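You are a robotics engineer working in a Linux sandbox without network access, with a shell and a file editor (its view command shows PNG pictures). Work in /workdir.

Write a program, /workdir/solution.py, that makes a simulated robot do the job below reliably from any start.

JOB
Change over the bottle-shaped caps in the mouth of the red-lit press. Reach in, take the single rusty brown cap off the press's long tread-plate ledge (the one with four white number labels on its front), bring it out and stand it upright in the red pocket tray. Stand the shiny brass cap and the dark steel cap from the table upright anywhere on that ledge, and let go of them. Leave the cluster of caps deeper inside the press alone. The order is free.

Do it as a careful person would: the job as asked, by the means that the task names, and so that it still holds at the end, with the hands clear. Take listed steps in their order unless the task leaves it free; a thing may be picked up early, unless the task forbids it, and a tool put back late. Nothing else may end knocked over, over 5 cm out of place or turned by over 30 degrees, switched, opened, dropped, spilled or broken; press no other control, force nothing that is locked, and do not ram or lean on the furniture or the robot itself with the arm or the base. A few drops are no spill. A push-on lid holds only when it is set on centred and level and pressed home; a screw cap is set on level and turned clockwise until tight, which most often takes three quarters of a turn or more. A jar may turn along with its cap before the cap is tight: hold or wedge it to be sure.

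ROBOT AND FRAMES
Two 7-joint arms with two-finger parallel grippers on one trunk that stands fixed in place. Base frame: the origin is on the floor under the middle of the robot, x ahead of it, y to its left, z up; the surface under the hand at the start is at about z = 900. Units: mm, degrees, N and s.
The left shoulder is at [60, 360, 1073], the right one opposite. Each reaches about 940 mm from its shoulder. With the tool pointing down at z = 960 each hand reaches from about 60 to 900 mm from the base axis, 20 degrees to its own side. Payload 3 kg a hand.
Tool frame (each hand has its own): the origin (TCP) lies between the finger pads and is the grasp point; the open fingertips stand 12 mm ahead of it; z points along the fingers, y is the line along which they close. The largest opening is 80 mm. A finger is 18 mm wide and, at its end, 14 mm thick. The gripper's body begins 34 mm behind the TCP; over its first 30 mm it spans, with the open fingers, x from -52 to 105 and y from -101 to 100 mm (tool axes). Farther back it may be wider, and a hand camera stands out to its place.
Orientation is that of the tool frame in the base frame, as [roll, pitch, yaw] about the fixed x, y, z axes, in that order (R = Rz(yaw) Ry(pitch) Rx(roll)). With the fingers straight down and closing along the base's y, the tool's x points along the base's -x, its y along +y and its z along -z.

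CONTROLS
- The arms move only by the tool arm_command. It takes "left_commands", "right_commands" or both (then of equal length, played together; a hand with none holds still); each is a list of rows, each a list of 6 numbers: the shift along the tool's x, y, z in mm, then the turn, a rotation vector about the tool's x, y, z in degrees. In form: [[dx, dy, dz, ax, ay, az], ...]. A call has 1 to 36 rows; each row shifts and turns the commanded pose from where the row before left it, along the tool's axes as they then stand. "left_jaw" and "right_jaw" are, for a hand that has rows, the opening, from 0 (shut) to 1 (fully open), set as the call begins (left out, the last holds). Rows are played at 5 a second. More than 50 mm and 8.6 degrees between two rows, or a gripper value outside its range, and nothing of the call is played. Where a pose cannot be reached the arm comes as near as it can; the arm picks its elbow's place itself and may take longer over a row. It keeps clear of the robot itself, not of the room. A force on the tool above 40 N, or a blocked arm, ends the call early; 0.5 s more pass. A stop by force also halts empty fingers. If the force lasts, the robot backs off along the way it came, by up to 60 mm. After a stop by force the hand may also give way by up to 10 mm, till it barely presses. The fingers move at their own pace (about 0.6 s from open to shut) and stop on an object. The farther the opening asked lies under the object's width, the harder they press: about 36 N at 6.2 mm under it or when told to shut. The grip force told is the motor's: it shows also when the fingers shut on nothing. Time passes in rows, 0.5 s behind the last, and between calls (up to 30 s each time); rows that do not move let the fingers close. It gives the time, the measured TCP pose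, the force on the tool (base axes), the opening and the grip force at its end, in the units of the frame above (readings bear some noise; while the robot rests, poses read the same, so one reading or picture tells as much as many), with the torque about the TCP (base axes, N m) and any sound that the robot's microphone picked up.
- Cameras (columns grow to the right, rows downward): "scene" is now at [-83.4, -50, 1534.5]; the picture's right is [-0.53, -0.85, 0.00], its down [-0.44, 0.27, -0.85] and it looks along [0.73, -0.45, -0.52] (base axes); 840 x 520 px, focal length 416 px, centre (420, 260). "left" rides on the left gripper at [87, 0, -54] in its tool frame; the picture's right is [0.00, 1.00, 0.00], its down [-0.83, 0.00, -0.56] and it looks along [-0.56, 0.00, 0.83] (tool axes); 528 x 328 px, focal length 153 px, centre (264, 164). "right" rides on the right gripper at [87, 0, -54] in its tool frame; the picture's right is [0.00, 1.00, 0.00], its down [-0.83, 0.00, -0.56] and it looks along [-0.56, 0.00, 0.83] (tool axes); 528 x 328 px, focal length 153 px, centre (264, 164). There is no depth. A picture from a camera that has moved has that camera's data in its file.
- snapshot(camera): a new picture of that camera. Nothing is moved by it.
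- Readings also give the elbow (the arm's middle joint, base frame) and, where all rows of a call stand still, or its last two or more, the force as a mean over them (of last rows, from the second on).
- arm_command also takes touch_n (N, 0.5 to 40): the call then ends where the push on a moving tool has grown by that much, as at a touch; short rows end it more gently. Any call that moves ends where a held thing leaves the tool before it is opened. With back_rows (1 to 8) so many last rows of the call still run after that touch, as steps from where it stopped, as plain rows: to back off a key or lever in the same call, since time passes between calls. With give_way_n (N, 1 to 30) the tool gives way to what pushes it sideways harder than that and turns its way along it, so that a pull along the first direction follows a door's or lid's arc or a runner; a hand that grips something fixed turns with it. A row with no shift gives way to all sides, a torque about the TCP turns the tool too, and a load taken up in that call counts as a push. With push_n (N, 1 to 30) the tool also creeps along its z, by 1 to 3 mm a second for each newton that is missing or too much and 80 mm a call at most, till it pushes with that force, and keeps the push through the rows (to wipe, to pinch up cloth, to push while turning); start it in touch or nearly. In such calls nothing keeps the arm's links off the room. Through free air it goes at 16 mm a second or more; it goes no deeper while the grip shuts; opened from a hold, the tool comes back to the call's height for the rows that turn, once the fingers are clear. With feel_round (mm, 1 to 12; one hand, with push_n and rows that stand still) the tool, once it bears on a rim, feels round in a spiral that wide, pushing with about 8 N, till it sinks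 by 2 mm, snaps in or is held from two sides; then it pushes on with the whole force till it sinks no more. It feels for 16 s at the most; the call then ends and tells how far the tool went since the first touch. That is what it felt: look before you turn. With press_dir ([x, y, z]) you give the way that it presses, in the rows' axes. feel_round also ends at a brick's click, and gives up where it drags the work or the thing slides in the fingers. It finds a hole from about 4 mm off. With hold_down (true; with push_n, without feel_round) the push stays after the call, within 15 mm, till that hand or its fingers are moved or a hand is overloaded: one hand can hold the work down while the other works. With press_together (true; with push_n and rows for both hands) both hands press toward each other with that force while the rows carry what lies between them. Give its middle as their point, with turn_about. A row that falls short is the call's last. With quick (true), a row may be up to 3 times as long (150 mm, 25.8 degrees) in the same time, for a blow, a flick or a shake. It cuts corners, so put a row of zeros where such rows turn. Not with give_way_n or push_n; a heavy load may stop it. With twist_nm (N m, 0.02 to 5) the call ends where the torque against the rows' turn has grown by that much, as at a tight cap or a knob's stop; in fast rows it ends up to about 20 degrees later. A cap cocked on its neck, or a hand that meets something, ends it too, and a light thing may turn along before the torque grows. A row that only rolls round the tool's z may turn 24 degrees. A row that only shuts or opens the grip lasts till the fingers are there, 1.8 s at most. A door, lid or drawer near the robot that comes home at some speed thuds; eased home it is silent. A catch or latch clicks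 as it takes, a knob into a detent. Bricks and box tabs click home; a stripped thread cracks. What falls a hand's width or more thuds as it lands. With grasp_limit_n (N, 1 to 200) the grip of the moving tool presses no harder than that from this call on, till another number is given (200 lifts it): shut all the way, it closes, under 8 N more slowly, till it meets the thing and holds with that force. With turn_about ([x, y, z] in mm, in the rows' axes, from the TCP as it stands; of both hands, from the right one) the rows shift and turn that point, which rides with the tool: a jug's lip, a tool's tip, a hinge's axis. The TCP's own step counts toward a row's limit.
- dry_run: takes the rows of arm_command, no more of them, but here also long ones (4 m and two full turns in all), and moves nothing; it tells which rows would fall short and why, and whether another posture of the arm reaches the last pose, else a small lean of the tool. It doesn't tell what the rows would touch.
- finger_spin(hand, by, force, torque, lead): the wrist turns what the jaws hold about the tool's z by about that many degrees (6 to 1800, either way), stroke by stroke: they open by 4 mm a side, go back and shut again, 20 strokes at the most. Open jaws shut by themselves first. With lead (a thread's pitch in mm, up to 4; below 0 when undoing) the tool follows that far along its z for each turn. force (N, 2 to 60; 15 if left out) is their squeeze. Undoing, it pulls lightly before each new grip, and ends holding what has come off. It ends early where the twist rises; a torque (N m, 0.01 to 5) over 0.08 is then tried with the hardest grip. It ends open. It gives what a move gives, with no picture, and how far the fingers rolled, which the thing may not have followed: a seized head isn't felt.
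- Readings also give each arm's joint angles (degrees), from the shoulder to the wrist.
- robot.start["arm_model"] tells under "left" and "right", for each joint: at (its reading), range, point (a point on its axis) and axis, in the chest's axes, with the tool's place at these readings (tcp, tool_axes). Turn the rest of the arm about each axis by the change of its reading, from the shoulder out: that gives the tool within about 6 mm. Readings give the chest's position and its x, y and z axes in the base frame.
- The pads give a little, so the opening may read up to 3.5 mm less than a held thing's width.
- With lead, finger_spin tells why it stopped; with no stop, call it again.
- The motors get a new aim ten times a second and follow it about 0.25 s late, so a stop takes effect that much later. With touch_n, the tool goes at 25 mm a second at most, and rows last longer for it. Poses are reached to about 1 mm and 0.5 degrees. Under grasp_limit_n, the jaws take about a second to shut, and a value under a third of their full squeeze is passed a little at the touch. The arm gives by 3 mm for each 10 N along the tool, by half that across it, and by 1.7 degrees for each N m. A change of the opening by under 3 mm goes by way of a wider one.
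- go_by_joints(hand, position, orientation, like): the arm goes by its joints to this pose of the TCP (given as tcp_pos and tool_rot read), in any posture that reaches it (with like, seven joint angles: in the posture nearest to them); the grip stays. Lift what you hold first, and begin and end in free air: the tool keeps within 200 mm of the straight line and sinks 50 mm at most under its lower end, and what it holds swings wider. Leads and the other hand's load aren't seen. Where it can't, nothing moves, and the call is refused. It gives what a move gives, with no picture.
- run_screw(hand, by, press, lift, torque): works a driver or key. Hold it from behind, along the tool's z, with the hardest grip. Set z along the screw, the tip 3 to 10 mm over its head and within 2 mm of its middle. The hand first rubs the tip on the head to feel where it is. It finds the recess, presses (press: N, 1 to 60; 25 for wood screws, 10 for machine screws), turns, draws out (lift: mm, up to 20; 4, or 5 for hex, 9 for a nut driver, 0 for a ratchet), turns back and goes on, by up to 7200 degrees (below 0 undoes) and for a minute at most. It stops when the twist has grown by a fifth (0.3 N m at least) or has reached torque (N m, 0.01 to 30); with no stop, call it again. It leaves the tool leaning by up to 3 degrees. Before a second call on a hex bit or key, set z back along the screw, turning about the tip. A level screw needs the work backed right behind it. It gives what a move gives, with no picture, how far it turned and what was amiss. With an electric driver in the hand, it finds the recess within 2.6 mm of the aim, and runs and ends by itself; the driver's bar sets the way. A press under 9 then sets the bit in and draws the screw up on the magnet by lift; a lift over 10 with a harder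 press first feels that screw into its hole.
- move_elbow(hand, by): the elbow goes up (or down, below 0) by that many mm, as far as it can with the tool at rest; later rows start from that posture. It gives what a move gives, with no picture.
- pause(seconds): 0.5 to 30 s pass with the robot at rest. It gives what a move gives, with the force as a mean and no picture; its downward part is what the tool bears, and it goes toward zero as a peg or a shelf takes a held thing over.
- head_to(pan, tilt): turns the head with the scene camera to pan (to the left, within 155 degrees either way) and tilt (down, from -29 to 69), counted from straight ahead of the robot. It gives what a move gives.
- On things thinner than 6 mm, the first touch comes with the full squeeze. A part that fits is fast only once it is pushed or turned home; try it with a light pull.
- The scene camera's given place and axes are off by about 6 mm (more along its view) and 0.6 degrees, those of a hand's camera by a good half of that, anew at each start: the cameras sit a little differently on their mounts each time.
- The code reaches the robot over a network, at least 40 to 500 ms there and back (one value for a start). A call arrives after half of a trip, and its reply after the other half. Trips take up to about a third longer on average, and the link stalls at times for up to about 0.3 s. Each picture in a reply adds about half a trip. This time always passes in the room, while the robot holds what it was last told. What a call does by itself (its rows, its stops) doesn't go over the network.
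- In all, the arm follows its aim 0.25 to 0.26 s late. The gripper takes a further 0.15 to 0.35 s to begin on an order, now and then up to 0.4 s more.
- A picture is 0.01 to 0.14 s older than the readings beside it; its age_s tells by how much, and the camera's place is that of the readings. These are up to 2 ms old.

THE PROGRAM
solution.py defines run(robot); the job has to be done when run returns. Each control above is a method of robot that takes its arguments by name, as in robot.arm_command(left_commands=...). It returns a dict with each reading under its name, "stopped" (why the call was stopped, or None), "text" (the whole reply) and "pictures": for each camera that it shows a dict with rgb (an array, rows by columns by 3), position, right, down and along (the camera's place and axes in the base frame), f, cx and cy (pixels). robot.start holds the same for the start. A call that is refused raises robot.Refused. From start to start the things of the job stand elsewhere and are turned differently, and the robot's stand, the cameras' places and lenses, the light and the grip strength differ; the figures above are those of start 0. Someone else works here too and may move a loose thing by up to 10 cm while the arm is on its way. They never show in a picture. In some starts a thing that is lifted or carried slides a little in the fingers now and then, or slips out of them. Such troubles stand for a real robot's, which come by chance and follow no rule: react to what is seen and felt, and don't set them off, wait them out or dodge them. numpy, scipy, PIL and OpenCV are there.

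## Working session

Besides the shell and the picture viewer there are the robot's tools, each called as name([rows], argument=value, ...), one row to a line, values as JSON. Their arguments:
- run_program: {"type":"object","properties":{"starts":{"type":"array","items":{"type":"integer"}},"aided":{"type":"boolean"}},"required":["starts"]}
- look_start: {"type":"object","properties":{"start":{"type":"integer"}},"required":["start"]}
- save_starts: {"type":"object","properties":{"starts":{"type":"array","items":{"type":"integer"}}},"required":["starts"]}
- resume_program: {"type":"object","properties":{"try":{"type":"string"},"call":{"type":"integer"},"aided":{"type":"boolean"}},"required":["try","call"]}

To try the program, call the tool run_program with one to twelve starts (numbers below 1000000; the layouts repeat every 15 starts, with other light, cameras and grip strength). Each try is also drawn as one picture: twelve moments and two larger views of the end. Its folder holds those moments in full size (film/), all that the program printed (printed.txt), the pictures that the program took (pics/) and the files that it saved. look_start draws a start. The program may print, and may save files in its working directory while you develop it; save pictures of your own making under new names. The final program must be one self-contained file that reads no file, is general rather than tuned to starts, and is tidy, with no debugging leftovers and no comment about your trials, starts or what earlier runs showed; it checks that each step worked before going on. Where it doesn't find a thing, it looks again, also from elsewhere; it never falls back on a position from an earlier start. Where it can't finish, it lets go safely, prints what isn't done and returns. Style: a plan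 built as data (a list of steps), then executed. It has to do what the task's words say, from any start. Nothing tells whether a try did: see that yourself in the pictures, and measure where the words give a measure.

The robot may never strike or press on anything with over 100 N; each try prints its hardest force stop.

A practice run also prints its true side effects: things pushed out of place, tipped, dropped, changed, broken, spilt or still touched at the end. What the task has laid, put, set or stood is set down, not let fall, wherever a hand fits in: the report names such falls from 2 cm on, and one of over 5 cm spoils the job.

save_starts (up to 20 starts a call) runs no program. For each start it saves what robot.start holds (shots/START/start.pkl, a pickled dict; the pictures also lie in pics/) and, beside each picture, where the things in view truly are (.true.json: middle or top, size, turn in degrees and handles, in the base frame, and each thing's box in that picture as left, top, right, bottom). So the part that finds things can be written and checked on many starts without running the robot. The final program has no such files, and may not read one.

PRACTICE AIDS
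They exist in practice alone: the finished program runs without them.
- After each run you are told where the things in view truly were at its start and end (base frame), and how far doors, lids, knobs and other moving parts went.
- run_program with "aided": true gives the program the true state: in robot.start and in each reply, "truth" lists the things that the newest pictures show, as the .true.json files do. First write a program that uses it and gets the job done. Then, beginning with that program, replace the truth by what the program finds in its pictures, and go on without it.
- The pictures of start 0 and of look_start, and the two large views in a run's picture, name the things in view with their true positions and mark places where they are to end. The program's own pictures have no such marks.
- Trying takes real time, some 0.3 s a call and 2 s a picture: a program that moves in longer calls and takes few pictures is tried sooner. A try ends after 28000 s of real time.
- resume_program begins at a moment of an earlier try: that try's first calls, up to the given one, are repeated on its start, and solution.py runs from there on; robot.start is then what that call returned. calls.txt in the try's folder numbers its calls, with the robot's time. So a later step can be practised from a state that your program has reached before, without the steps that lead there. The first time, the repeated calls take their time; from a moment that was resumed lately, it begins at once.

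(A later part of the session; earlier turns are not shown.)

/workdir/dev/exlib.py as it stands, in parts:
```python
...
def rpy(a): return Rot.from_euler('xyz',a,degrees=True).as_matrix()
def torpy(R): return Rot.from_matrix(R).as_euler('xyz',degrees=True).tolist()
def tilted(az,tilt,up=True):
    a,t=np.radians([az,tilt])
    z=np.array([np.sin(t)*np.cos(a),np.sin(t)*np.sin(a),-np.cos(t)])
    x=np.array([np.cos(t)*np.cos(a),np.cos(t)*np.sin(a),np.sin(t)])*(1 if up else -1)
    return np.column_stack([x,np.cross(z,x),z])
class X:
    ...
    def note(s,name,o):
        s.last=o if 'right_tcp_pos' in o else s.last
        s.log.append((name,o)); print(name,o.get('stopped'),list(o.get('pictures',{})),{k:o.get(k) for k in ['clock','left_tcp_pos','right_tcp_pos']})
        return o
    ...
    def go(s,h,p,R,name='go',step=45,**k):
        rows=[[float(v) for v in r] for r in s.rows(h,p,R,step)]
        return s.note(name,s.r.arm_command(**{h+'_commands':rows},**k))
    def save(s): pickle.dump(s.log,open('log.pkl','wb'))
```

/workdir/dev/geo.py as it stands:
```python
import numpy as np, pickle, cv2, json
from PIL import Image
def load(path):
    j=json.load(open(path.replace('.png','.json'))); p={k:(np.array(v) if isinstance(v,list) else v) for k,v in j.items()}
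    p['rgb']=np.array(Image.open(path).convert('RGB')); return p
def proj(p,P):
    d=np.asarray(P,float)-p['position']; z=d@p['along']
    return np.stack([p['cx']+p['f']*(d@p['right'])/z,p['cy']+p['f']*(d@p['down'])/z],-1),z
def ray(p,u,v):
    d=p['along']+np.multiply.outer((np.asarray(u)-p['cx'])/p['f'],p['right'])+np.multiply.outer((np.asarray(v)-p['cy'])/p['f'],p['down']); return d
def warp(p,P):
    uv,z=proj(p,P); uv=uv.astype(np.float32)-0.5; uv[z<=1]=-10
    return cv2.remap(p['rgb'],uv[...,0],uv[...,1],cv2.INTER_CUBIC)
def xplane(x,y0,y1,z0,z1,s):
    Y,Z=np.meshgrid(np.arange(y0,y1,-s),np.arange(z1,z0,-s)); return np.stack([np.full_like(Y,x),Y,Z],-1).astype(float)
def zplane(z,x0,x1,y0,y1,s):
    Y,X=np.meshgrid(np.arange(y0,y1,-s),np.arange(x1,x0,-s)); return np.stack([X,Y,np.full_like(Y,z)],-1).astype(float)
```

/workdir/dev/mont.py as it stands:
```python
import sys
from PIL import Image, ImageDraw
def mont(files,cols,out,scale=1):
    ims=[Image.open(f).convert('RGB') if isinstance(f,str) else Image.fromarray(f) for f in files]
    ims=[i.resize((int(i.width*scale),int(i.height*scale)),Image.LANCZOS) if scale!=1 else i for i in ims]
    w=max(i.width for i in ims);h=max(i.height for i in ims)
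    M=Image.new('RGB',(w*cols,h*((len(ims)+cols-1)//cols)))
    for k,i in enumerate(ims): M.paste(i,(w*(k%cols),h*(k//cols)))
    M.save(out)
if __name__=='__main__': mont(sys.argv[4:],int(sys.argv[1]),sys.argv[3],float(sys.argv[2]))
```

View /tmp/a.png

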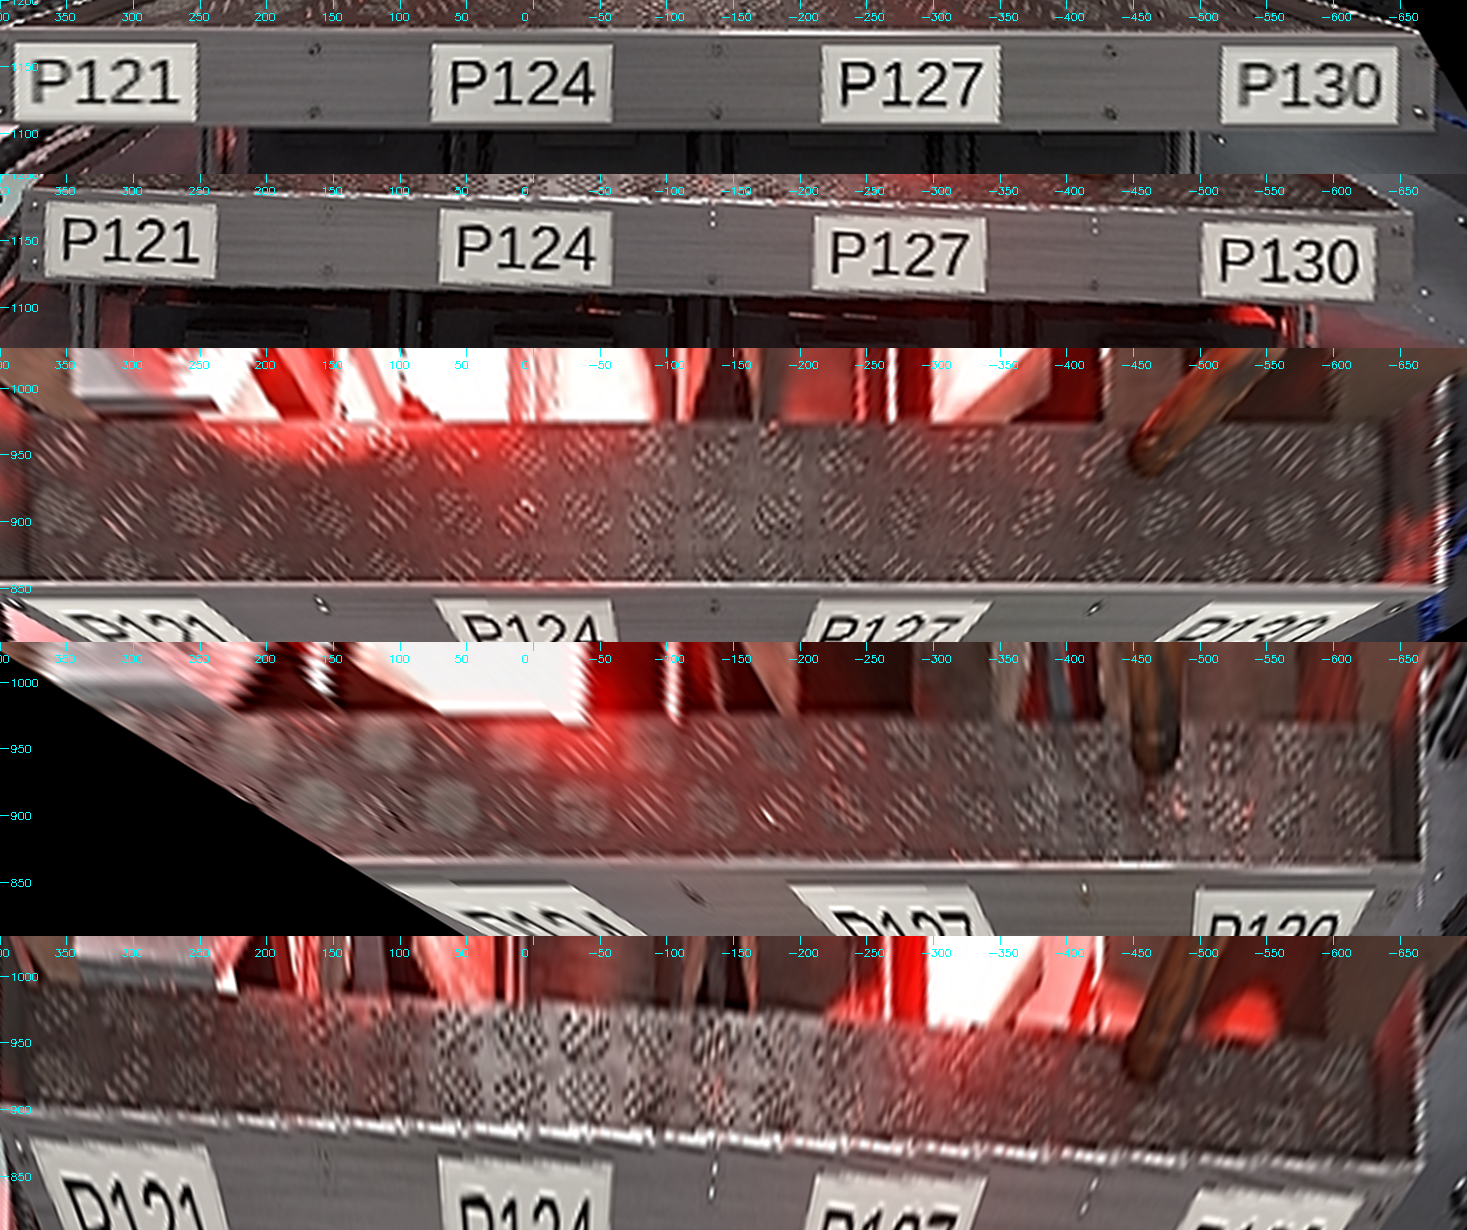

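```bash
cd /workdir; cat >> dev/geo.py <<'E'
def grid(im,a0,b0,s,step=50):
    im=im.copy()
    for a in range(int(a0//step*step),int(a0-im.shape[1]*s),-step):
        u=int((a0-a)/s); cv2.line(im,(u,0),(u,8),(0,255,255)); cv2.putText(im,str(a),(u-12,20),0,.35,(0,255,255))
    for b in range(int(b0//step*step),int(b0-im.shape[0]*s),-step):
        v=int((b0-b)/s); cv2.line(im,(0,v),(8,v),(0,255,255)); cv2.putText(im,str(b),(10,v+4),0,.35,(0,255,255))
    return im
E
cat > /tmp/r.py <<'E'
import sys; sys.path.insert(0,'/workdir/dev')
from geo import *
import glob
fs=sorted(glob.glob('/workdir/runs/003_start0/pics/*right.png'))[1:]
ps=[load(f) for f in fs]
o=[]
o.append(grid(warp(ps[4],xplane(830,400,-700,1090,1210,.75)),400,1210,.75,20*1+0 if 0 else 50))
a=[grid(warp(ps[6],zplane(z,330,500,-350,-610,.4)),-350,500,.4,20) for z in (930,909)]
b=np.hstack(a); 
c=[cv2.resize(ps[6]['rgb'][50:160,340:528],None,fx=4,fy=4,interpolation=cv2.INTER_CUBIC),cv2.resize(ps[1]['rgb'][130:240,220:340],None,fx=4,fy=4,interpolation=cv2.INTER_CUBIC)]
c=np.hstack(c)
W=o[0].shape[1]
pad=lambda i:np.pad(i,((0,0),(0,W-i.shape[1]),(0,0)))
Image.fromarray(np.vstack([o[0],pad(b),pad(c)])).save('/tmp/a.png')
print(ps[6]['position'])
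E
python3 /tmp/r.py
```

```text
[ 408.1 -471.1 1133.3]
```

View /tmp/a.png

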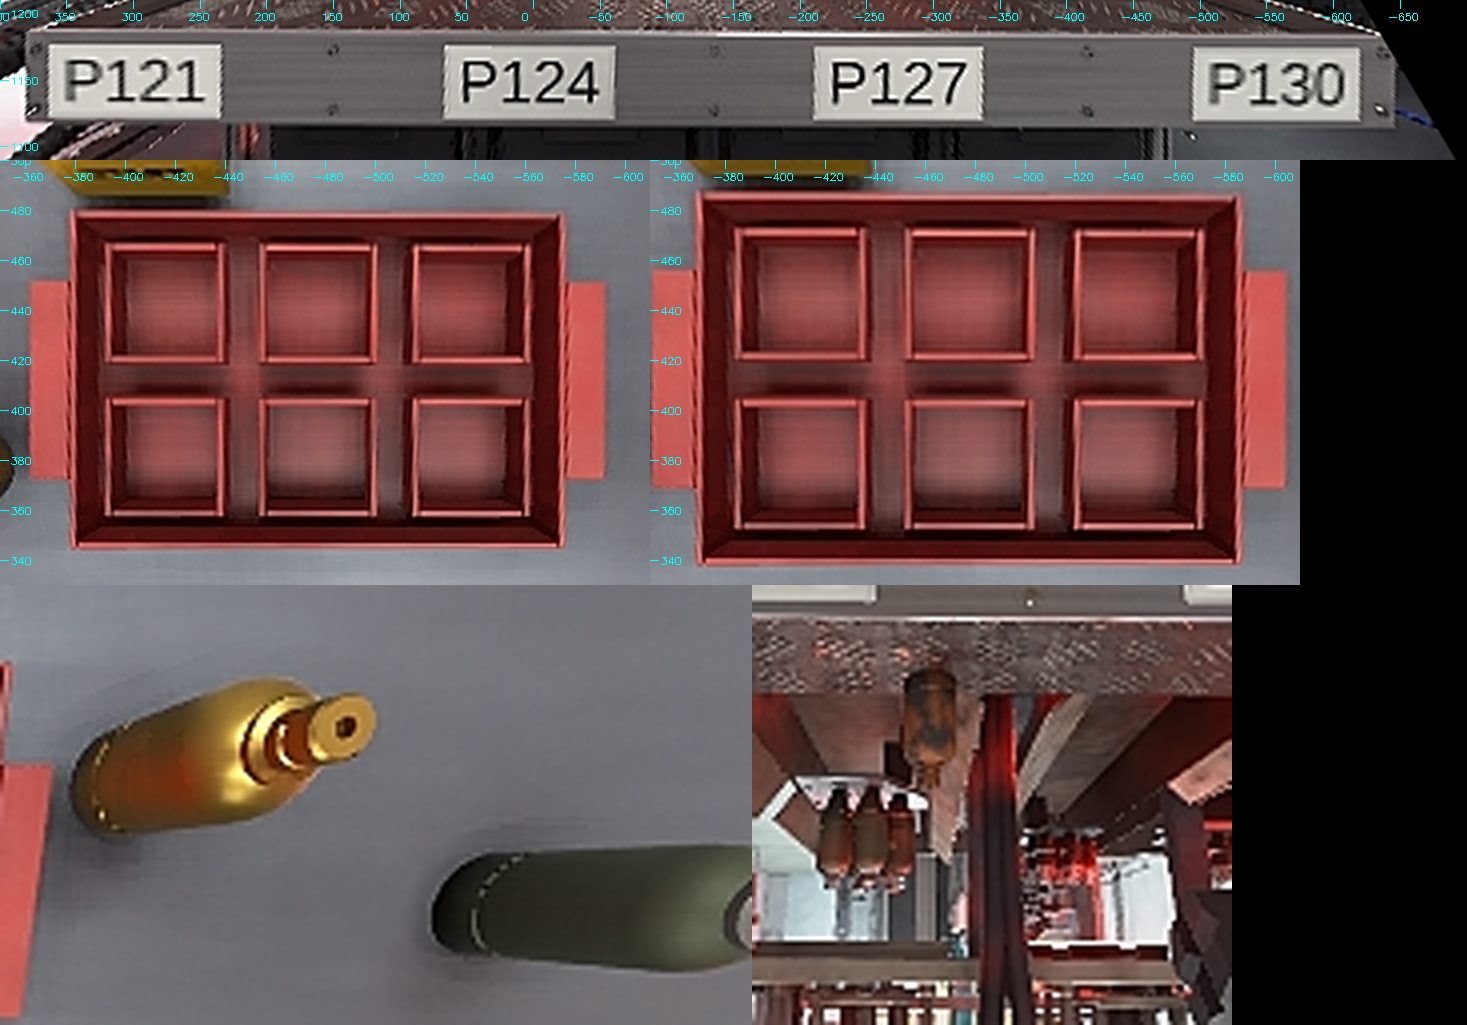

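```bash
cd /workdir; python3 -c "import cv2,scipy,numpy;print(cv2.__version__,scipy.__version__,numpy.__version__,hasattr(cv2,'SIFT_create'))"; pip list 2>/dev/null | head -30; which gcc g++ cc
cat > /tmp/k.py <<'E'
import sys; sys.path.insert(0,'/workdir/dev')
from geo import *; from exlib import *; from mont import mont
st=pickle.load(open('/workdir/shots/0/start.pkl','rb'))
log=pickle.load(open('/workdir/runs/003_start0/log.pkl','rb'))
def fk(m,q):
    R=np.eye(3);t=np.zeros(3)
    for a,p,q0,qq in zip(m['axis'],m['point'],m['at'],q):
        a=np.array(a);p=np.array(p);Q=Rot.from_rotvec(a/np.linalg.norm(a)*np.radians(qq-q0)).as_matrix()
        t=t+R@(p-Q@p);R=R@Q
    return R@np.array(m['tcp'])+t+[0,0,1073],R@np.array(m['tool_axes']).T
for n,o in log:
    if 'right_tcp_pos' in o and n!='head':
        p,R=fk(st['arm_model']['right'],o['right_joint angles']); last=o
        print(n,o['right_joint angles'],(p-o['right_tcp_pos']).round(1),np.degrees(Rot.from_matrix(R.T@rpy(o['right_tool_rot'])).magnitude()).round(2),o['right_elbow'],o['right_tool_rot'])
    elif n=='snap' and 'right' in o['pictures']:
        c=o['pictures']['right'];R=rpy(last['right_tool_rot'])
        print('     cam',(R.T@(c['position']-last['right_tcp_pos'])).round(1),(R.T@c['along']).round(4),(R.T@c['right']).round(4))
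print(log[-1][1]['text'],log[-1][1].keys())
mont([np.array(Image.open(f'/workdir/shots/{s}/pics/000_right.png'))[190:310,130:400] for s in range(9)],3,'/tmp/a.png',2)
E
python3 /tmp/k.py
```

```text
4.12.0 1.16.1 2.3.5 True
l [4.3, -33.6, -7.3, 101.1, -4.4, 112.3, -3.4] [-0.1  0.1 -0. ] 0.1 [-47.2, -381.0, 1378.9] [-180.0, 0.0, -180.0]
r [1.7, -21.3, -33.6, 76.8, -13.3, 120.5, -37.0] [-0.2  0.1  0.2] 0.13 [12.3, -406.1, 1390.5] [179.9, 0.0, -180.0]
view [5.5, 5.0, -37.5, 83.4, 22.6, 63.5, -35.7] [0.5 0.8 0.1] 0.06 [156.4, -402.8, 1384.0] [179.9, 34.7, 179.7]
     cam [ 87.4  -0.  -53.6] [-5.660e-01  6.000e-04  8.245e-01] [ 7.e-04  1.e+00 -2.e-04]
view [14.3, -9.6, -23.7, 100.4, 2.6, 53.8, -11.3] [0.1 0.6 0.8] 0.12 [88.3, -387.0, 1394.6] [180.0, 35.0, -179.9]
     cam [ 86.5   0.2 -55. ] [-0.5635  0.0034  0.8261] [ 0.0013  1.     -0.0033]
view [17.7, -11.1, -27.3, 115.9, 1.5, 39.2, -11.9] [-0.2 -0.7 -0.4] 0.1 [81.6, -391.0, 1398.5] [-179.6, 35.3, -179.5]
     cam [ 87.   -0.4 -54.6] [-5.635e-01  1.000e-04  8.261e-01] [-4.e-04  1.e+00 -4.e-04]
view [21.1, -9.1, -10.9, 100.5, -9.1, 54.1, 13.2] [-0.2  0.7  0. ] 0.09 [95.6, -365.5, 1400.6] [179.9, 35.0, 179.6]
     cam [ 87.2  -0.6 -54.6] [-0.5649  0.0049  0.8251] [ 0.002   1.     -0.0046]
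view [26.8, 0.7, 0.1, 88.5, -17.3, 60.0, 31.5] [ 0.2  0.5 -0.1] 0.08 [135.5, -321.5, 1388.1] [179.8, 35.0, 179.9]
     cam [ 87.2  -0.3 -54. ] [-0.5634  0.0033  0.8262] [ 0.0013  1.     -0.0031]
view [27.0, 10.4, 0.8, 60.0, -15.6, 78.2, 26.6] [ 0.5 -0.2  0. ] 0.09 [181.3, -296.2, 1368.4] [179.7, 34.9, -180.0]
     cam [ 86.9  -0.1 -55.5] [-0.5649  0.0013  0.8252] [ 4.0e-04  1.0e+00 -1.2e-03]
back [14.3, -30.1, -22.4, 119.6, -11.2, 88.4, -5.2] [ 0.1 -0.4  0.3] 0.11 [-23.1, -414.7, 1383.2] [-179.8, 0.1, -179.8]
tray [16.0, -8.8, -28.0, 127.6, -8.0, 80.2, -8.0] [0.6 0.  0.2] 0.08 [94.3, -390.5, 1396.5] [-179.9, -20.2, 179.8]
     cam [ 87.1  -0.4 -53.7] [-5.659e-01 -1.000e-04  8.245e-01] [9.e-04 1.e+00 8.e-04]
caps [26.2, -15.2, -11.2, 135.5, 2.6, 78.3, 15.1] [0.4 0.  0.4] 0.1 [62.7, -375.4, 1400.0] [179.8, -19.7, 179.8]
     cam [ 87.5  -0.1 -54.2] [-5.638e-01  3.000e-04  8.259e-01] [1.4e-03 1.0e+00 6.0e-04]
taken dict_keys(['stopped', 'text', 'taken', 'truth', 'pictures'])which: no gcc in (/usr/local/sbin:/usr/local/bin:/usr/sbin:/usr/bin:/sbin:/bin)
which: no g++ in (/usr/local/sbin:/usr/local/bin:/usr/sbin:/usr/bin:/sbin:/bin)
which: no cc in (/usr/local/sbin:/usr/local/bin:/usr/sbin:/usr/bin:/sbin:/bin)
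```

View /tmp/a.png

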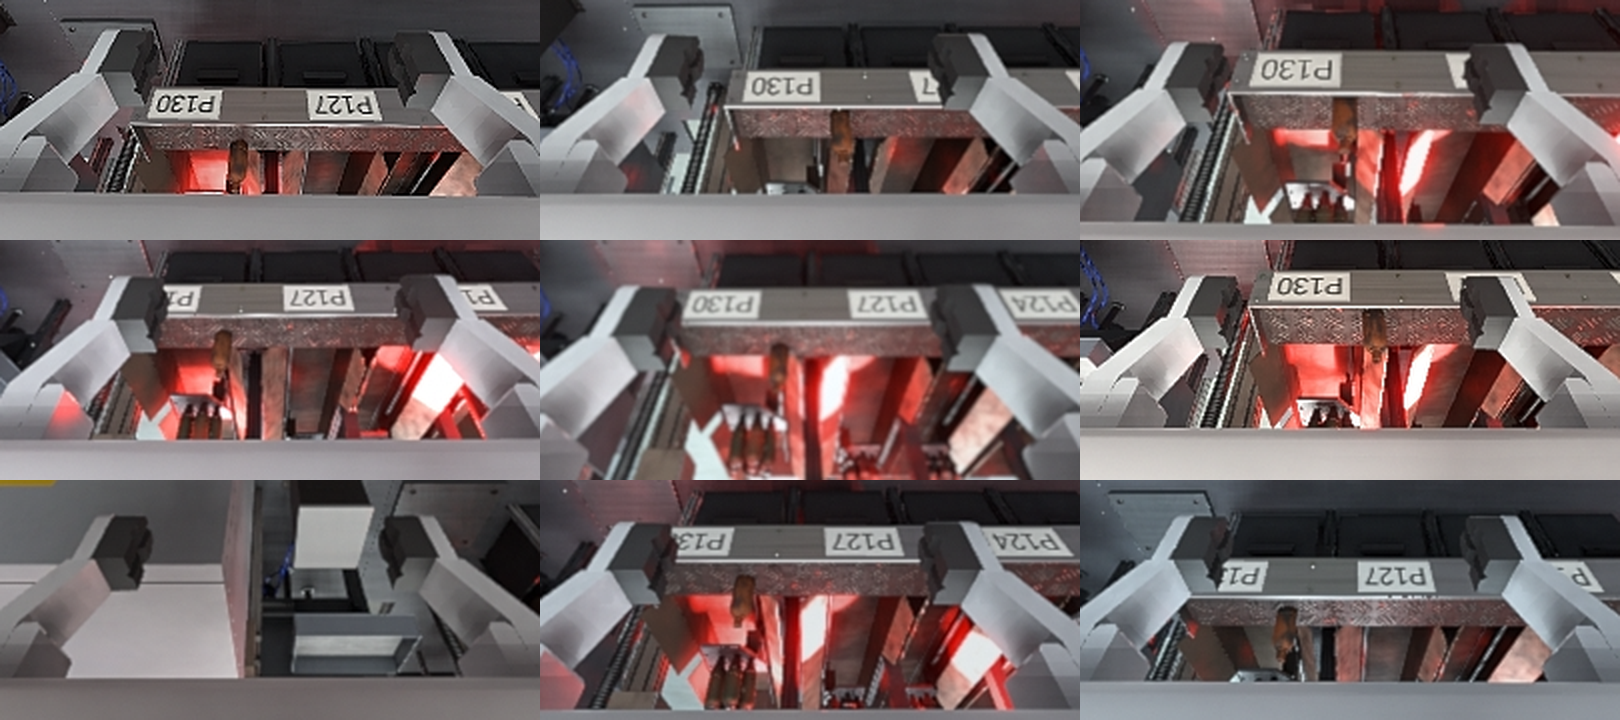

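```bash
cd /workdir; cat > dev/kin0.py <<'E'
def skew(v):
    return np.array([[0, -v[2], v[1]], [v[2], 0, -v[0]], [-v[1], v[0], 0.0]])
class Arm:
    def __init__(self, model, chest):
        self.at = np.radians(model['at'])
        self.low, self.high = np.radians(model['range']).T
        self.points = np.array(model['point']) + chest
        axes = np.array(model['axis'])
        self.axes = axes / np.linalg.norm(axes, axis=1, keepdims=True)
        self.tcp = np.array(model['tcp']) + chest
        self.tool = Rot.from_matrix(np.array(model['tool_axes']).T).as_matrix()
        self.skews = [skew(a) for a in self.axes]
    def forward(self, q):
        q = np.atleast_2d(q)
        turn = np.tile(np.eye(3), (len(q), 1, 1)); shift = np.zeros((len(q), 3))
        points, axes = [], []
        for k, (point, axis, K) in enumerate(zip(self.points, self.axes, self.skews)):
            points.append(turn @ point + shift); axes.append(turn @ axis)
            a = (q[:, k] - self.at[k])[:, None, None]
            turn = turn @ (np.eye(3) + np.sin(a) * K + (1 - np.cos(a)) * (K @ K))
            shift = points[-1] - turn @ point
        return turn @ self.tcp + shift, turn @ self.tool, np.stack(points, 1), np.stack(axes, 1)
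    def solve(self, p, R, seeds, rounds=40):
        q = np.array(seeds, float, ndmin=2)
        for _ in range(rounds):
            tcp, tool, points, axes = self.forward(q)
            err = np.hstack([(p - tcp) / 300, Rot.from_matrix(R @ tool.transpose(0, 2, 1)).as_rotvec()])
            J = np.concatenate([np.cross(axes, tcp[:, None] - points) / 300, axes], 2)
            step = (J @ np.linalg.solve(J.transpose(0, 2, 1) @ J + 1e-3 * np.eye(6), err[..., None]))[..., 0]
            step *= 0.5 / np.maximum(0.5, np.abs(step).max(1, keepdims=True))
            q = np.clip(q + step, self.low + .05, self.high - .05)
        return q, np.linalg.norm(err, axis=1) < 3e-3
E
cat > /tmp/k.py <<'E'
import sys; sys.path.insert(0,'/workdir/dev')
from exlib import *
exec(open('/workdir/dev/kin0.py').read())
np.set_printoptions(suppress=True,linewidth=200)
st=pickle.load(open('/workdir/shots/0/start.pkl','rb'))
A=Arm(st['arm_model']['right'],np.array([0,0,1073.]))
rng=np.random.default_rng(0)
seeds=rng.uniform(np.radians([-90,-40,-60,20,-150,-20,-200]),np.radians([90,70,60,160,150,170,110]),(150,7))
def show(p,az,t,n=4):
    t0=time.time();q,ok=A.solve(np.array(p,float),tilted(az,t),seeds);q=q[ok]
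    if not len(q): print(p,az,t,'none');return
    _,_,P,_=A.forward(q); m=np.degrees(np.minimum(q-A.low,A.high-q).min(1))
    i=np.argsort(-(np.minimum(m,30)+P[:,3,2]/20))[:n]
    for k in i: print(p,az,t,np.degrees(q[k]).round(0),'m',m[k].round(0),'E',P[k,3].round(),'W',P[k,4].round(),round(time.time()-t0,2))
for t in (50,55,60,65): show([953,-471,1210],-7,t,1)
for t in (25,30,35,45): show([880,-330,1210],0,t,1)
for az in range(-180,180,30): show([415,-480,955],az,60,1)
for az in range(-180,180,30): show([280,-330,955],az,60,1)
for az in range(-180,180,30): show([290,-120,945],az,40,1)
show([330,100,1000],60,80,2)
E
python3 /tmp/k.py
```

```text
[953, -471, 1210] -7 50 [  -9.   51.    4.   41.   -4.   38. -179.] m 30.0 E [ 355. -400. 1206.] W [ 739. -447. 1276.] 0.02
[953, -471, 1210] -7 55 [  -9.   47.    3.   50.   -4.   27. -179.] m 30.0 E [ 345. -400. 1227.] W [ 734. -446. 1257.] 0.02
[953, -471, 1210] -7 60 [ -10.   46.    4.   56.   -5.   18. -177.] m 32.0 E [ 341. -401. 1234.] W [ 731. -448. 1237.] 0.02
[953, -471, 1210] -7 65 [  -9.   45.    2.   59.   -4.   10. -178.] m 31.0 E [ 340. -400. 1236.] W [ 729. -447. 1218.] 0.02
[880, -330, 1210] 0 25 [   3.   44.   -1.   41.    0.   70. -178.] m 31.0 E [ 338. -348. 1244.] W [ 713. -333. 1360.] 0.02
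[880, -330, 1210] 0 30 [   2.   36.    1.   56.   -2.   58. -177.] m 32.0 E [ 314. -350. 1279.] W [ 700. -334. 1345.] 0.02
[880, -330, 1210] 0 35 [   3.   32.   -1.   65.   -1.   48. -177.] m 32.0 E [ 298. -350. 1296.] W [ 689. -334. 1329.] 0.02
[880, -330, 1210] 0 45 [   2.   28.    1.   77.   -4.   30. -175.] m 34.0 E [ 280. -353. 1315.] W [ 672. -337. 1294.] 0.02
[415, -480, 955] -180 60 [-13.  18.   0. 118. -11. 104.  -9.] m 56.0 E [ 230. -397. 1349.] W [ 551. -467. 1134.] 0.02
[415, -480, 955] -150 60 [ -0.  12.  -3. 127. -28.  95. -21.] m 47.0 E [ 205. -364. 1365.] W [ 519. -383. 1129.] 0.02
[415, -480, 955] -120 60 [ 14.   2. -10. 142. -46.  83. -30.] m 32.0 E [ 154. -352. 1386.] W [ 447. -336. 1125.] 0.02
[415, -480, 955] -90 60 [ 52. -14. -47. 156. -75.  77. -33.] m 18.0 E [  93. -415. 1393.] W [ 367. -338. 1122.] 0.02
[415, -480, 955] -60 60 [ -31.  -24.   26.  168. -100.   37.  -36.] m 6.0 E [  27. -299. 1392.] W [ 299. -381. 1121.] 0.02
[415, -480, 955] -30 60 [ -26.  -25.   10.  168. -158.   24.  -10.] m 6.0 E [  15. -321. 1394.] W [ 289. -426. 1134.] 0.02
[415, -480, 955] 0 60 [ 18. -31. -47. 165. 152.  18.  -5.] m 9.0 E [ -31. -453. 1373.] W [ 280. -487. 1134.] 0.02
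[415, -480, 955] 30 60 [-31. -19.  -5. 167.  92.  51.  38.] m 7.0 E [  33. -353. 1398.] W [ 263. -505. 1119.] 0.02
[415, -480, 955] 60 60 [  72.   16. -115.  152.   70.   84.   30.] m 22.0 E [ 147. -335. 1387.] W [ 306. -580. 1124.] 0.02
[415, -480, 955] 90 60 [-45.   5.   5. 138.  42.  86.  28.] m 36.0 E [ 142. -431. 1381.] W [ 373. -620. 1126.] 0.02
[415, -480, 955] 120 60 [-34.  14.   2. 124.  24.  98.  19.] m 50.0 E [ 189. -444. 1361.] W [ 459. -613. 1131.] 0.02
[415, -480, 955] 150 60 [-22.  18.  -0. 117.   7. 105.   5.] m 57.0 E [ 224. -428. 1347.] W [ 528. -555. 1134.] 0.02
[280, -330, 955] -180 60 [-43.  -6.  47. 147.   6.  97.  -1.] m 27.0 E [ 119. -332. 1393.] W [ 415. -329. 1135.] 0.02
[280, -330, 955] -150 60 [ 88. -14. -71. 148. -17.  99.   3.] m 26.0 E [ 137. -415. 1386.] W [ 400. -267. 1135.] 0.02
[280, -330, 955] -120 60 [ 94. -22. -64. 154. -35. 101.  -2.] m 20.0 E [ 141. -442. 1379.] W [ 345. -211. 1135.] 0.02
[280, -330, 955] -90 60 [ 88. -29. -47. 164. -50.  99. -13.] m 10.0 E [ 116. -465. 1377.] W [ 260. -194. 1133.] 0.02
[280, -330, 955] -60 60 none
[280, -330, 955] -30 60 none
[280, -330, 955] 0 60 none
[280, -330, 955] 30 60 none
[280, -330, 955] 60 60 none
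[280, -330, 955] 90 60 [-74. -38.  45. 171.  60. 102.  18.] m 3.0 E [  75. -201. 1358.] W [ 254. -467. 1131.] 0.02
[280, -330, 955] 120 60 [-76. -25.  56. 159.  42. 100.   8.] m 15.0 E [ 104. -254. 1379.] W [ 338. -453. 1134.] 0.02
[280, -330, 955] 150 60 [-76. -18.  68. 150.  26. 100.  -0.] m 24.0 E [ 118. -278. 1384.] W [ 397. -398. 1135.] 0.02
[290, -120, 945] -180 40 [-26. -10.  60. 144.  29.  80.  16.] m 30.0 E [  77. -289. 1391.] W [ 358. -144. 1158.] 0.02
[290, -120, 945] -150 40 [ 45.  -1.  -3. 139.   8.  81.   8.] m 35.0 E [ 117. -309. 1391.] W [ 354.  -97. 1160.] 0.02
[290, -120, 945] -120 40 [ 44.  -1.   6. 139.  -6.  82.  -7.] m 35.0 E [ 109. -301. 1390.] W [ 314.  -57. 1160.] 0.02
[290, -120, 945] -90 40 [ 95.  -6. -38. 144. -24.  78. -18.] m 30.0 E [ 107. -323. 1394.] W [ 262.  -51. 1157.] 0.02
[290, -120, 945] -60 40 [117. -20. -54. 152. -48.  77. -25.] m 22.0 E [ 148. -385. 1386.] W [ 222.  -76. 1155.] 0.02
[290, -120, 945] -30 40 [100. -27. -38. 163. -64.  67. -41.] m 11.0 E [ 125. -435. 1384.] W [ 190. -129. 1146.] 0.02
[290, -120, 945] 0 40 [-14. -29.  89. 152. 152. -21. 102.] m 12.0 E [ -67. -243. 1350.] W [ 143.  -34. 1092.] 0.02
[290, -120, 945] 30 40 [  17.  -27.   29.  162. -153.   -3.   -9.] m 11.0 E [ -25. -344. 1388.] W [ 239. -165. 1159.] 0.02
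[290, -120, 945] 60 40 [ 67. -26. -16. 164. 146.  -1.  24.] m 10.0 E [  56. -429. 1392.] W [ 223. -164. 1155.] 0.02
[290, -120, 945] 90 40 [ -76.   29.   93.  153. -151.  -19. -101.] m 13.0 E [ 177. -485. 1351.] W [ 376. -266. 1093.] 0.02
[290, -120, 945] 120 40 [ -8. -28.  38. 164.  66.  66.  42.] m 10.0 E [ -24. -297. 1382.] W [ 280. -222. 1145.] 0.02
[290, -120, 945] 150 40 [-31. -24.  60. 152.  52.  80.  24.] m 22.0 E [  17. -251. 1378.] W [ 334. -186. 1155.] 0.02
[330, 100, 1000] 60 80 none
```

```bash
cd /workdir; cat >> dev/exlib.py <<'E'
SEEDS=np.random.default_rng(0).uniform(np.radians([-90,-40,-60,20,-150,-20,-200]),np.radians([90,70,60,160,150,170,110]),(150,7))
def joints(x,h,p,R,name='j'):
    A=Arm(x.r.start['arm_model'][h],np.array([0,0,1073.]))
    q,ok=A.solve(np.array(p,float),R,SEEDS);q=q[ok]
    _,_,P,_=A.forward(q); m=np.degrees(np.minimum(q-A.low,A.high-q).min(1))
    q=q[np.argmax(np.minimum(m,30)+P[:,3,2]/20+P[:,4,2]/10-5*np.abs(q-np.radians(x.last[h+'_joint angles']))[:,:4].sum(1))]
    o=x.note(name,x.r.go_by_joints(hand=h,position=[float(v) for v in p],orientation=torpy(R),like=np.degrees(q).tolist()))
    print('   want',np.degrees(q).round(1).tolist(),'got',o[h+'_joint angles'],o[h+'_tool_rot'],o['text'][-150:] if o['stopped'] else '')
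    return o
E
cat dev/exlib.py dev/kin0.py > solution.py; cat >> solution.py <<'E'
def run(robot):
    x=X(robot)
    def snap(c): x.note('pause',robot.pause(seconds=0.5)); x.note('snap',robot.snapshot(camera=c))
    try:
        joints(x,'left',[350,400,1350],tilted(0,0,False))
        for t in (80,60):
            joints(x,'right',[300,-30,1150],tilted(170,t))
            x.go('right',[300,-30,1000],tilted(170,t))
            o=x.go('right',[300,-30,910],tilted(170,t),'touch',step=5,touch_n=4)
            print(o['text'])
            snap('scene')
            x.go('right',[300,-30,1150],tilted(170,t))
        joints(x,'right',[400,-450,1350],tilted(0,0,False))
        R=tilted(-70,56,False); d=np.array([np.cos(np.radians(-70)),np.sin(np.radians(-70)),0])
        joints(x,'left',np.array([418,-185,1200])-55*d,R)
        x.go('left',np.array([418,-185,1000])-55*d,R); snap('left')
        x.go('left',np.array([418,-185,985])-45*d,R); snap('left')
        x.go('left',np.array([418,-185,1200])-55*d,R)
        joints(x,'left',[350,400,1350],tilted(0,0,False))
        joints(x,'right',[700,-440,1350],tilted(-7,57)); snap('right')
        joints(x,'right',[850,-460,1310],tilted(-7,57)); snap('right')
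        x.go('right',[905,-465,1245],tilted(-7,57)); snap('right')
        x.go('right',[953,-471,1210],tilted(-7,57),step=15); snap('right')
        o=x.note('shut',robot.arm_command(right_commands=[[0]*6],right_jaw=0)); snap('right'); print(x.last['text'])
        x.go('right',[945,-470,1270],tilted(-7,57),step=20); snap('right'); snap('scene'); print(x.last['text'])
        x.go('right',[700,-440,1300],tilted(-7,57)); snap('right')
        joints(x,'right',[385,-542,1060],tilted(-180,57)); snap('right'); snap('scene')
        x.go('right',[385,-542,985],tilted(-180,57),step=20); snap('right')
        o=x.go('right',[385,-542,945],tilted(-180,57),'touch',step=3,touch_n=4); snap('right');print(o['text'])
        o=x.note('open',robot.arm_command(right_commands=[[0]*6],right_jaw=1)); snap('right')
        x.go('right',[420,-542,1060],tilted(-180,57),step=20); snap('right')
    finally: x.save()
E
```

```text
(no output)
```

run_program(starts=[0], aided=true)

```text
start 0: the program ran to its end; ended at 95 s after 63 calls; force stops 0; side effects: none; picture: runs/004_start0/film.png
truly, at the start (base frame, mm): rusty cap middle [953.0, -471.0, 1205.0], turned -89.0 degrees; pocket tray middle [415.0, -480.0, 915.0], turned -90.0 degrees; brass master cap middle [376.0, -324.0, 939.0], turned 42.0 degrees; tread plate ledge top [905.0, -150.0, 1166.0], turned -90.0 degrees; stock steel cap middle [418.0, -185.0, 939.0], turned 136.0 degrees
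truly, at the end (base frame, mm): rusty cap middle [386.0, -544.0, 945.0], turned 98.0 degrees; pocket tray middle [415.0, -480.0, 915.0], turned -90.0 degrees; brass master cap middle [376.0, -324.0, 939.0], turned 42.0 degrees; tread plate ledge top [905.0, -150.0, 1166.0], turned -90.0 degrees; stock steel cap middle [418.0, -185.0, 939.0], turned 136.0 degrees; right start button middle [535.0, -405.0, 962.0], slid to -0.0 (shut 0.0, open 4.0); pocket tray middle [613.0, -610.0, 915.0], turned -93.0 degrees; scouring sponge middle [595.0, -260.0, 916.0]; gauge plunger middle [295.0, -890.0, 1152.0], slid to -0.0 (shut 0.0, open 32.0); parts scale middle [555.0, -900.0, 909.0], turned -90.0 degrees
truly, parts that move: ring lift switch turns from 0 (shut) to 60 (open) degrees: 0 at the start, 0 to 0 on the way, 0 at the end; red light switch turns from 0 (shut) to 60 (open) degrees: 60 at the start, 60 to 60 on the way, 60 at the end; left start button slides from 0 (shut) to 4 (open) mm: -0 at the start, -0 to -0 on the way, -0 at the end; right start button slides from 0 (shut) to 4 (open) mm: -0 at the start, -0 to -0 on the way, -0 at the end; right pin carriage slides from 0 (shut) to 485 (open) mm: 215 at the start, 215 to 215 on the way, 215 at the end; right press ram slides from 0 (shut) to 92 (open) mm: 0.1 at the start, 0.1 to 0.1 on the way, 0.1 at the end; inner right press ram slides from 0 (shut) to 92 (open) mm: 0.1 at the start, 0.1 to 0.1 on the way, 0.1 at the end; gauge plunger slides from 0 (shut) to 32 (open) mm: -0 at the start, -0 to -0 on the way, -0 at the end
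 'left_tcp_pos': [350.2, 399.7, 1349.8], 'right_tcp_pos': [385.9, -541.8, 1059.8]}
snap None ['scene'] {'clock': None, 'left_tcp_pos': None, 'right_tcp_pos': None}
go None [] {'clock': 80.8, 'left_tcp_pos': [350.1, 399.8, 1349.8], 'right_tcp_pos': [383.9, -541.0, 984.7]}
pause None [] {'clock': 82.1, 'left_tcp_pos': [350.2, 399.8, 1349.8], 'right_tcp_pos': [383.9, -541.1, 985.1]}
snap None ['right'] {'clock': None, 'left_tcp_pos': None, 'right_tcp_pos': None}
touch stopped in row 14 (right hand): the force on the tool changed by as much as was asked; the commanded pose now lies on the row's line, as far along as the tool got [] {'clock': 86.0, 'left_tcp_pos': [350.3, 399.6, 1349.8], 'right_tcp_pos': [384.6, -543.7, 951.0]}
pause None [] {'clock': 87.3, 'left_tcp_pos': [350.2, 399.7, 1349.8], 'right_tcp_pos': [384.6, -543.7, 951.1]}
snap None ['right'] {'clock': None, 'left_tcp_pos': None, 'right_tcp_pos': None}
clock: 86.0
left_tcp_pos: [350.3, 399.6, 1349.8]
left_tool_rot: [179.9, -0.1, -179.9]
left_wrist_force: [0.1, 0.4, -0.4]
left_wrist_torque: [0.06, 0.01, -0.03]
left_grip_width: 79.9
left_grasp_force: 0.0
left_joint angles: [17.7, -41.8, -13.1, 113.0, -9.2, 107.9, 5.1]
left_elbow: [-82.2, 423.8, 1363.7]
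right_tcp_pos: [384.6, -543.7, 951.0]
right_tool_rot: [179.6, -56.9, -180.0]
right_wrist_force: [0.4, 0.0, -0.6]
right_wrist_torque: [0.0, -0.05, -0.01]
right_grip_width: 36.5
right_grasp_force: 36.2
right_joint angles: [-27.4, 14.3, 7.6, 122.5, -17.5, 98.7, -12.3]
right_elbow: [203.8, -420.2, 1360.3]
right joints allow a turn about the tool's z of: [130.0, -200.0]
chest position: [0.1, 0.0, 1073.0]
chest axes: [[1.0, 0.0, 0.0], [0.0, 1.0, 0.0001], [0.0, -0.0001, 1.0]]
head pan, tilt: [-31.8, 31.4]
stopped in row 14 (right hand): the force on the tool changed by as much as was asked; the commanded pose now lies on the row's line, as far along as the tool got
open None [] {'clock': 89.8, 'left_tcp_pos': [350.2, 399.8, 1349.8], 'right_tcp_pos': [384.6, -543.7, 951.0]}
pause None [] {'clock': 91.0, 'left_tcp_pos': [350.2, 399.8, 1349.8], 'right_tcp_pos': [384.6, -543.7, 951.0]}
snap None ['right'] {'clock': None, 'left_tcp_pos': None, 'right_tcp_pos': None}
go None [] {'clock': 93.4, 'left_tcp_pos': [350.2, 399.7, 1349.8], 'right_tcp_pos': [420.1, -541.7, 1058.9]}
pause None [] {'clock': 94.7, 'left_tcp_pos': [350.2, 399.8, 1349.8], 'right_tcp_pos': [420.0, -541.8, 1058.6]}
snap None ['right'] {'clock': None, 'left_tcp_pos': None, 'right_tcp_pos': None}
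```

```bash
cd /workdir; grep -E "^(touch|   want|j |right_wrist_force|right_grip|right_elbow)" runs/004_start0/printed.txt | sed -E "s/the commanded pose.*got //" | cut -c1-230; cd runs/004_start0/pics; python3 ../../../dev/mont.py 3 1 /tmp/b.png $(ls *left.png | tail -2) $(ls *right.png | tail -n +2)
```

```text
j None [] {'clock': 2.0, 'left_tcp_pos': [349.3, 401.1, 1349.5], 'right_tcp_pos': [365.2, -409.2, 1396.1]}
   want [23.0, -42.7, -15.7, 112.9, -11.2, 108.4, 7.7] got [23.3, -43.0, -16.0, 113.1, -11.3, 108.4, 7.8] [-179.9, 0.0, -180.0] 
j None [] {'clock': 4.2, 'left_tcp_pos': [350.0, 400.4, 1350.1], 'right_tcp_pos': [299.9, -29.7, 1149.3]}
   want [35.6, 5.4, -6.1, 115.8, 49.5, 124.3, 40.9] got [29.1, 5.4, 0.6, 115.9, 49.4, 123.8, 41.1] [179.8, -80.1, 170.1] 
touch stopped in row 14 (right hand): the force on the tool changed by as much as was asked; [] {'clock': 9.3, 'left_tcp_pos': [350.0, 400.1, 1350.1], 'right_tcp_pos': [300.0, -29.9, 943.1]}
right_wrist_force: [0.4, -0.8, 0.5]
right_grip_width: 80.1
right_elbow: [234.0, -245.9, 1326.7]
j None [] {'clock': 14.0, 'left_tcp_pos': [350.3, 400.1, 1350.1], 'right_tcp_pos': [300.3, -29.7, 1149.4]}
   want [32.1, -3.3, 1.2, 117.7, 39.8, 111.6, 42.2] got [34.0, -3.2, -0.7, 117.7, 39.9, 111.5, 42.1] [179.8, -60.2, 170.1] 
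touch stopped in row 19 (right hand): the force on the tool changed by as much as was asked; [] {'clock': 20.2, 'left_tcp_pos': [350.1, 400.1, 1350.1], 'right_tcp_pos': [299.5, -30.9, 922.0]}
right_wrist_force: [0.1, 0.9, 0.8]
right_grip_width: 80.1
right_elbow: [191.3, -267.5, 1356.6]
j None [] {'clock': 26.2, 'left_tcp_pos': [350.2, 400.0, 1350.1], 'right_tcp_pos': [399.7, -449.9, 1349.9]}
   want [15.2, -33.2, -18.3, 106.8, -10.2, 104.8, -2.9] got [12.7, -32.9, -16.8, 107.0, -9.3, 104.5, -3.8] [180.0, 0.1, 179.9] 
j None [] {'clock': 29.3, 'left_tcp_pos': [399.4, -133.1, 1199.8], 'right_tcp_pos': [399.8, -450.0, 1349.8]}
   want [22.4, -13.8, 34.4, 129.0, 70.9, 16.8, -71.4] got [24.1, -13.5, 32.8, 129.1, 70.9, 16.5, -71.9] [179.8, 56.1, 109.7] 
j None [] {'clock': 40.2, 'left_tcp_pos': [349.0, 401.0, 1350.4], 'right_tcp_pos': [399.7, -449.7, 1349.9]}
   want [19.0, -42.1, -13.8, 113.0, -9.7, 108.0, 5.6] got [17.7, -42.2, -13.3, 113.3, -9.2, 107.6, 5.0] [-179.9, 0.3, -179.9] 
j None [] {'clock': 45.2, 'left_tcp_pos': [349.9, 400.6, 1350.3], 'right_tcp_pos': [699.9, -439.8, 1349.5]}
   want [12.1, -9.7, -18.3, 112.6, -7.5, 19.7, -174.9] got [16.3, -10.0, -22.4, 112.7, -10.0, 19.5, -173.1] [179.7, -57.2, -6.9] 
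j None [] {'clock': 48.8, 'left_tcp_pos': [349.9, 400.2, 1350.1], 'right_tcp_pos': [849.9, -459.5, 1310.1]}
   want [-10.9, 19.3, 4.3, 82.2, -2.5, 21.6, -178.7] got [-12.1, 19.3, 5.7, 82.1, -3.8, 21.7, -178.0] [179.7, -56.9, -6.7] 
right_wrist_force: [0.2, -0.4, 0.5]
right_grip_width: 36.5
right_elbow: [345.7, -403.0, 1227.0]
right_wrist_force: [0.2, 1.3, -2.0]
right_grip_width: 36.5
right_elbow: [341.8, -401.3, 1238.1]
j None [] {'clock': 75.9, 'left_tcp_pos': [350.2, 399.8, 1349.8], 'right_tcp_pos': [385.8, -541.9, 1059.8]}
   want [-27.9, 5.3, 9.1, 117.3, -17.5, 112.3, -16.6] got [-22.9, 5.2, 4.2, 117.3, -17.4, 112.0, -16.9] [-179.7, -56.8, 180.0] 
touch stopped in row 14 (right hand): the force on the tool changed by as much as was asked; [] {'clock': 86.0, 'left_tcp_pos': [350.3, 399.6, 1349.8], 'right_tcp_pos': [384.6, -543.7, 951.0]}
right_wrist_force: [0.4, 0.0, -0.6]
right_grip_width: 36.5
right_elbow: [203.8, -420.2, 1360.3]
```

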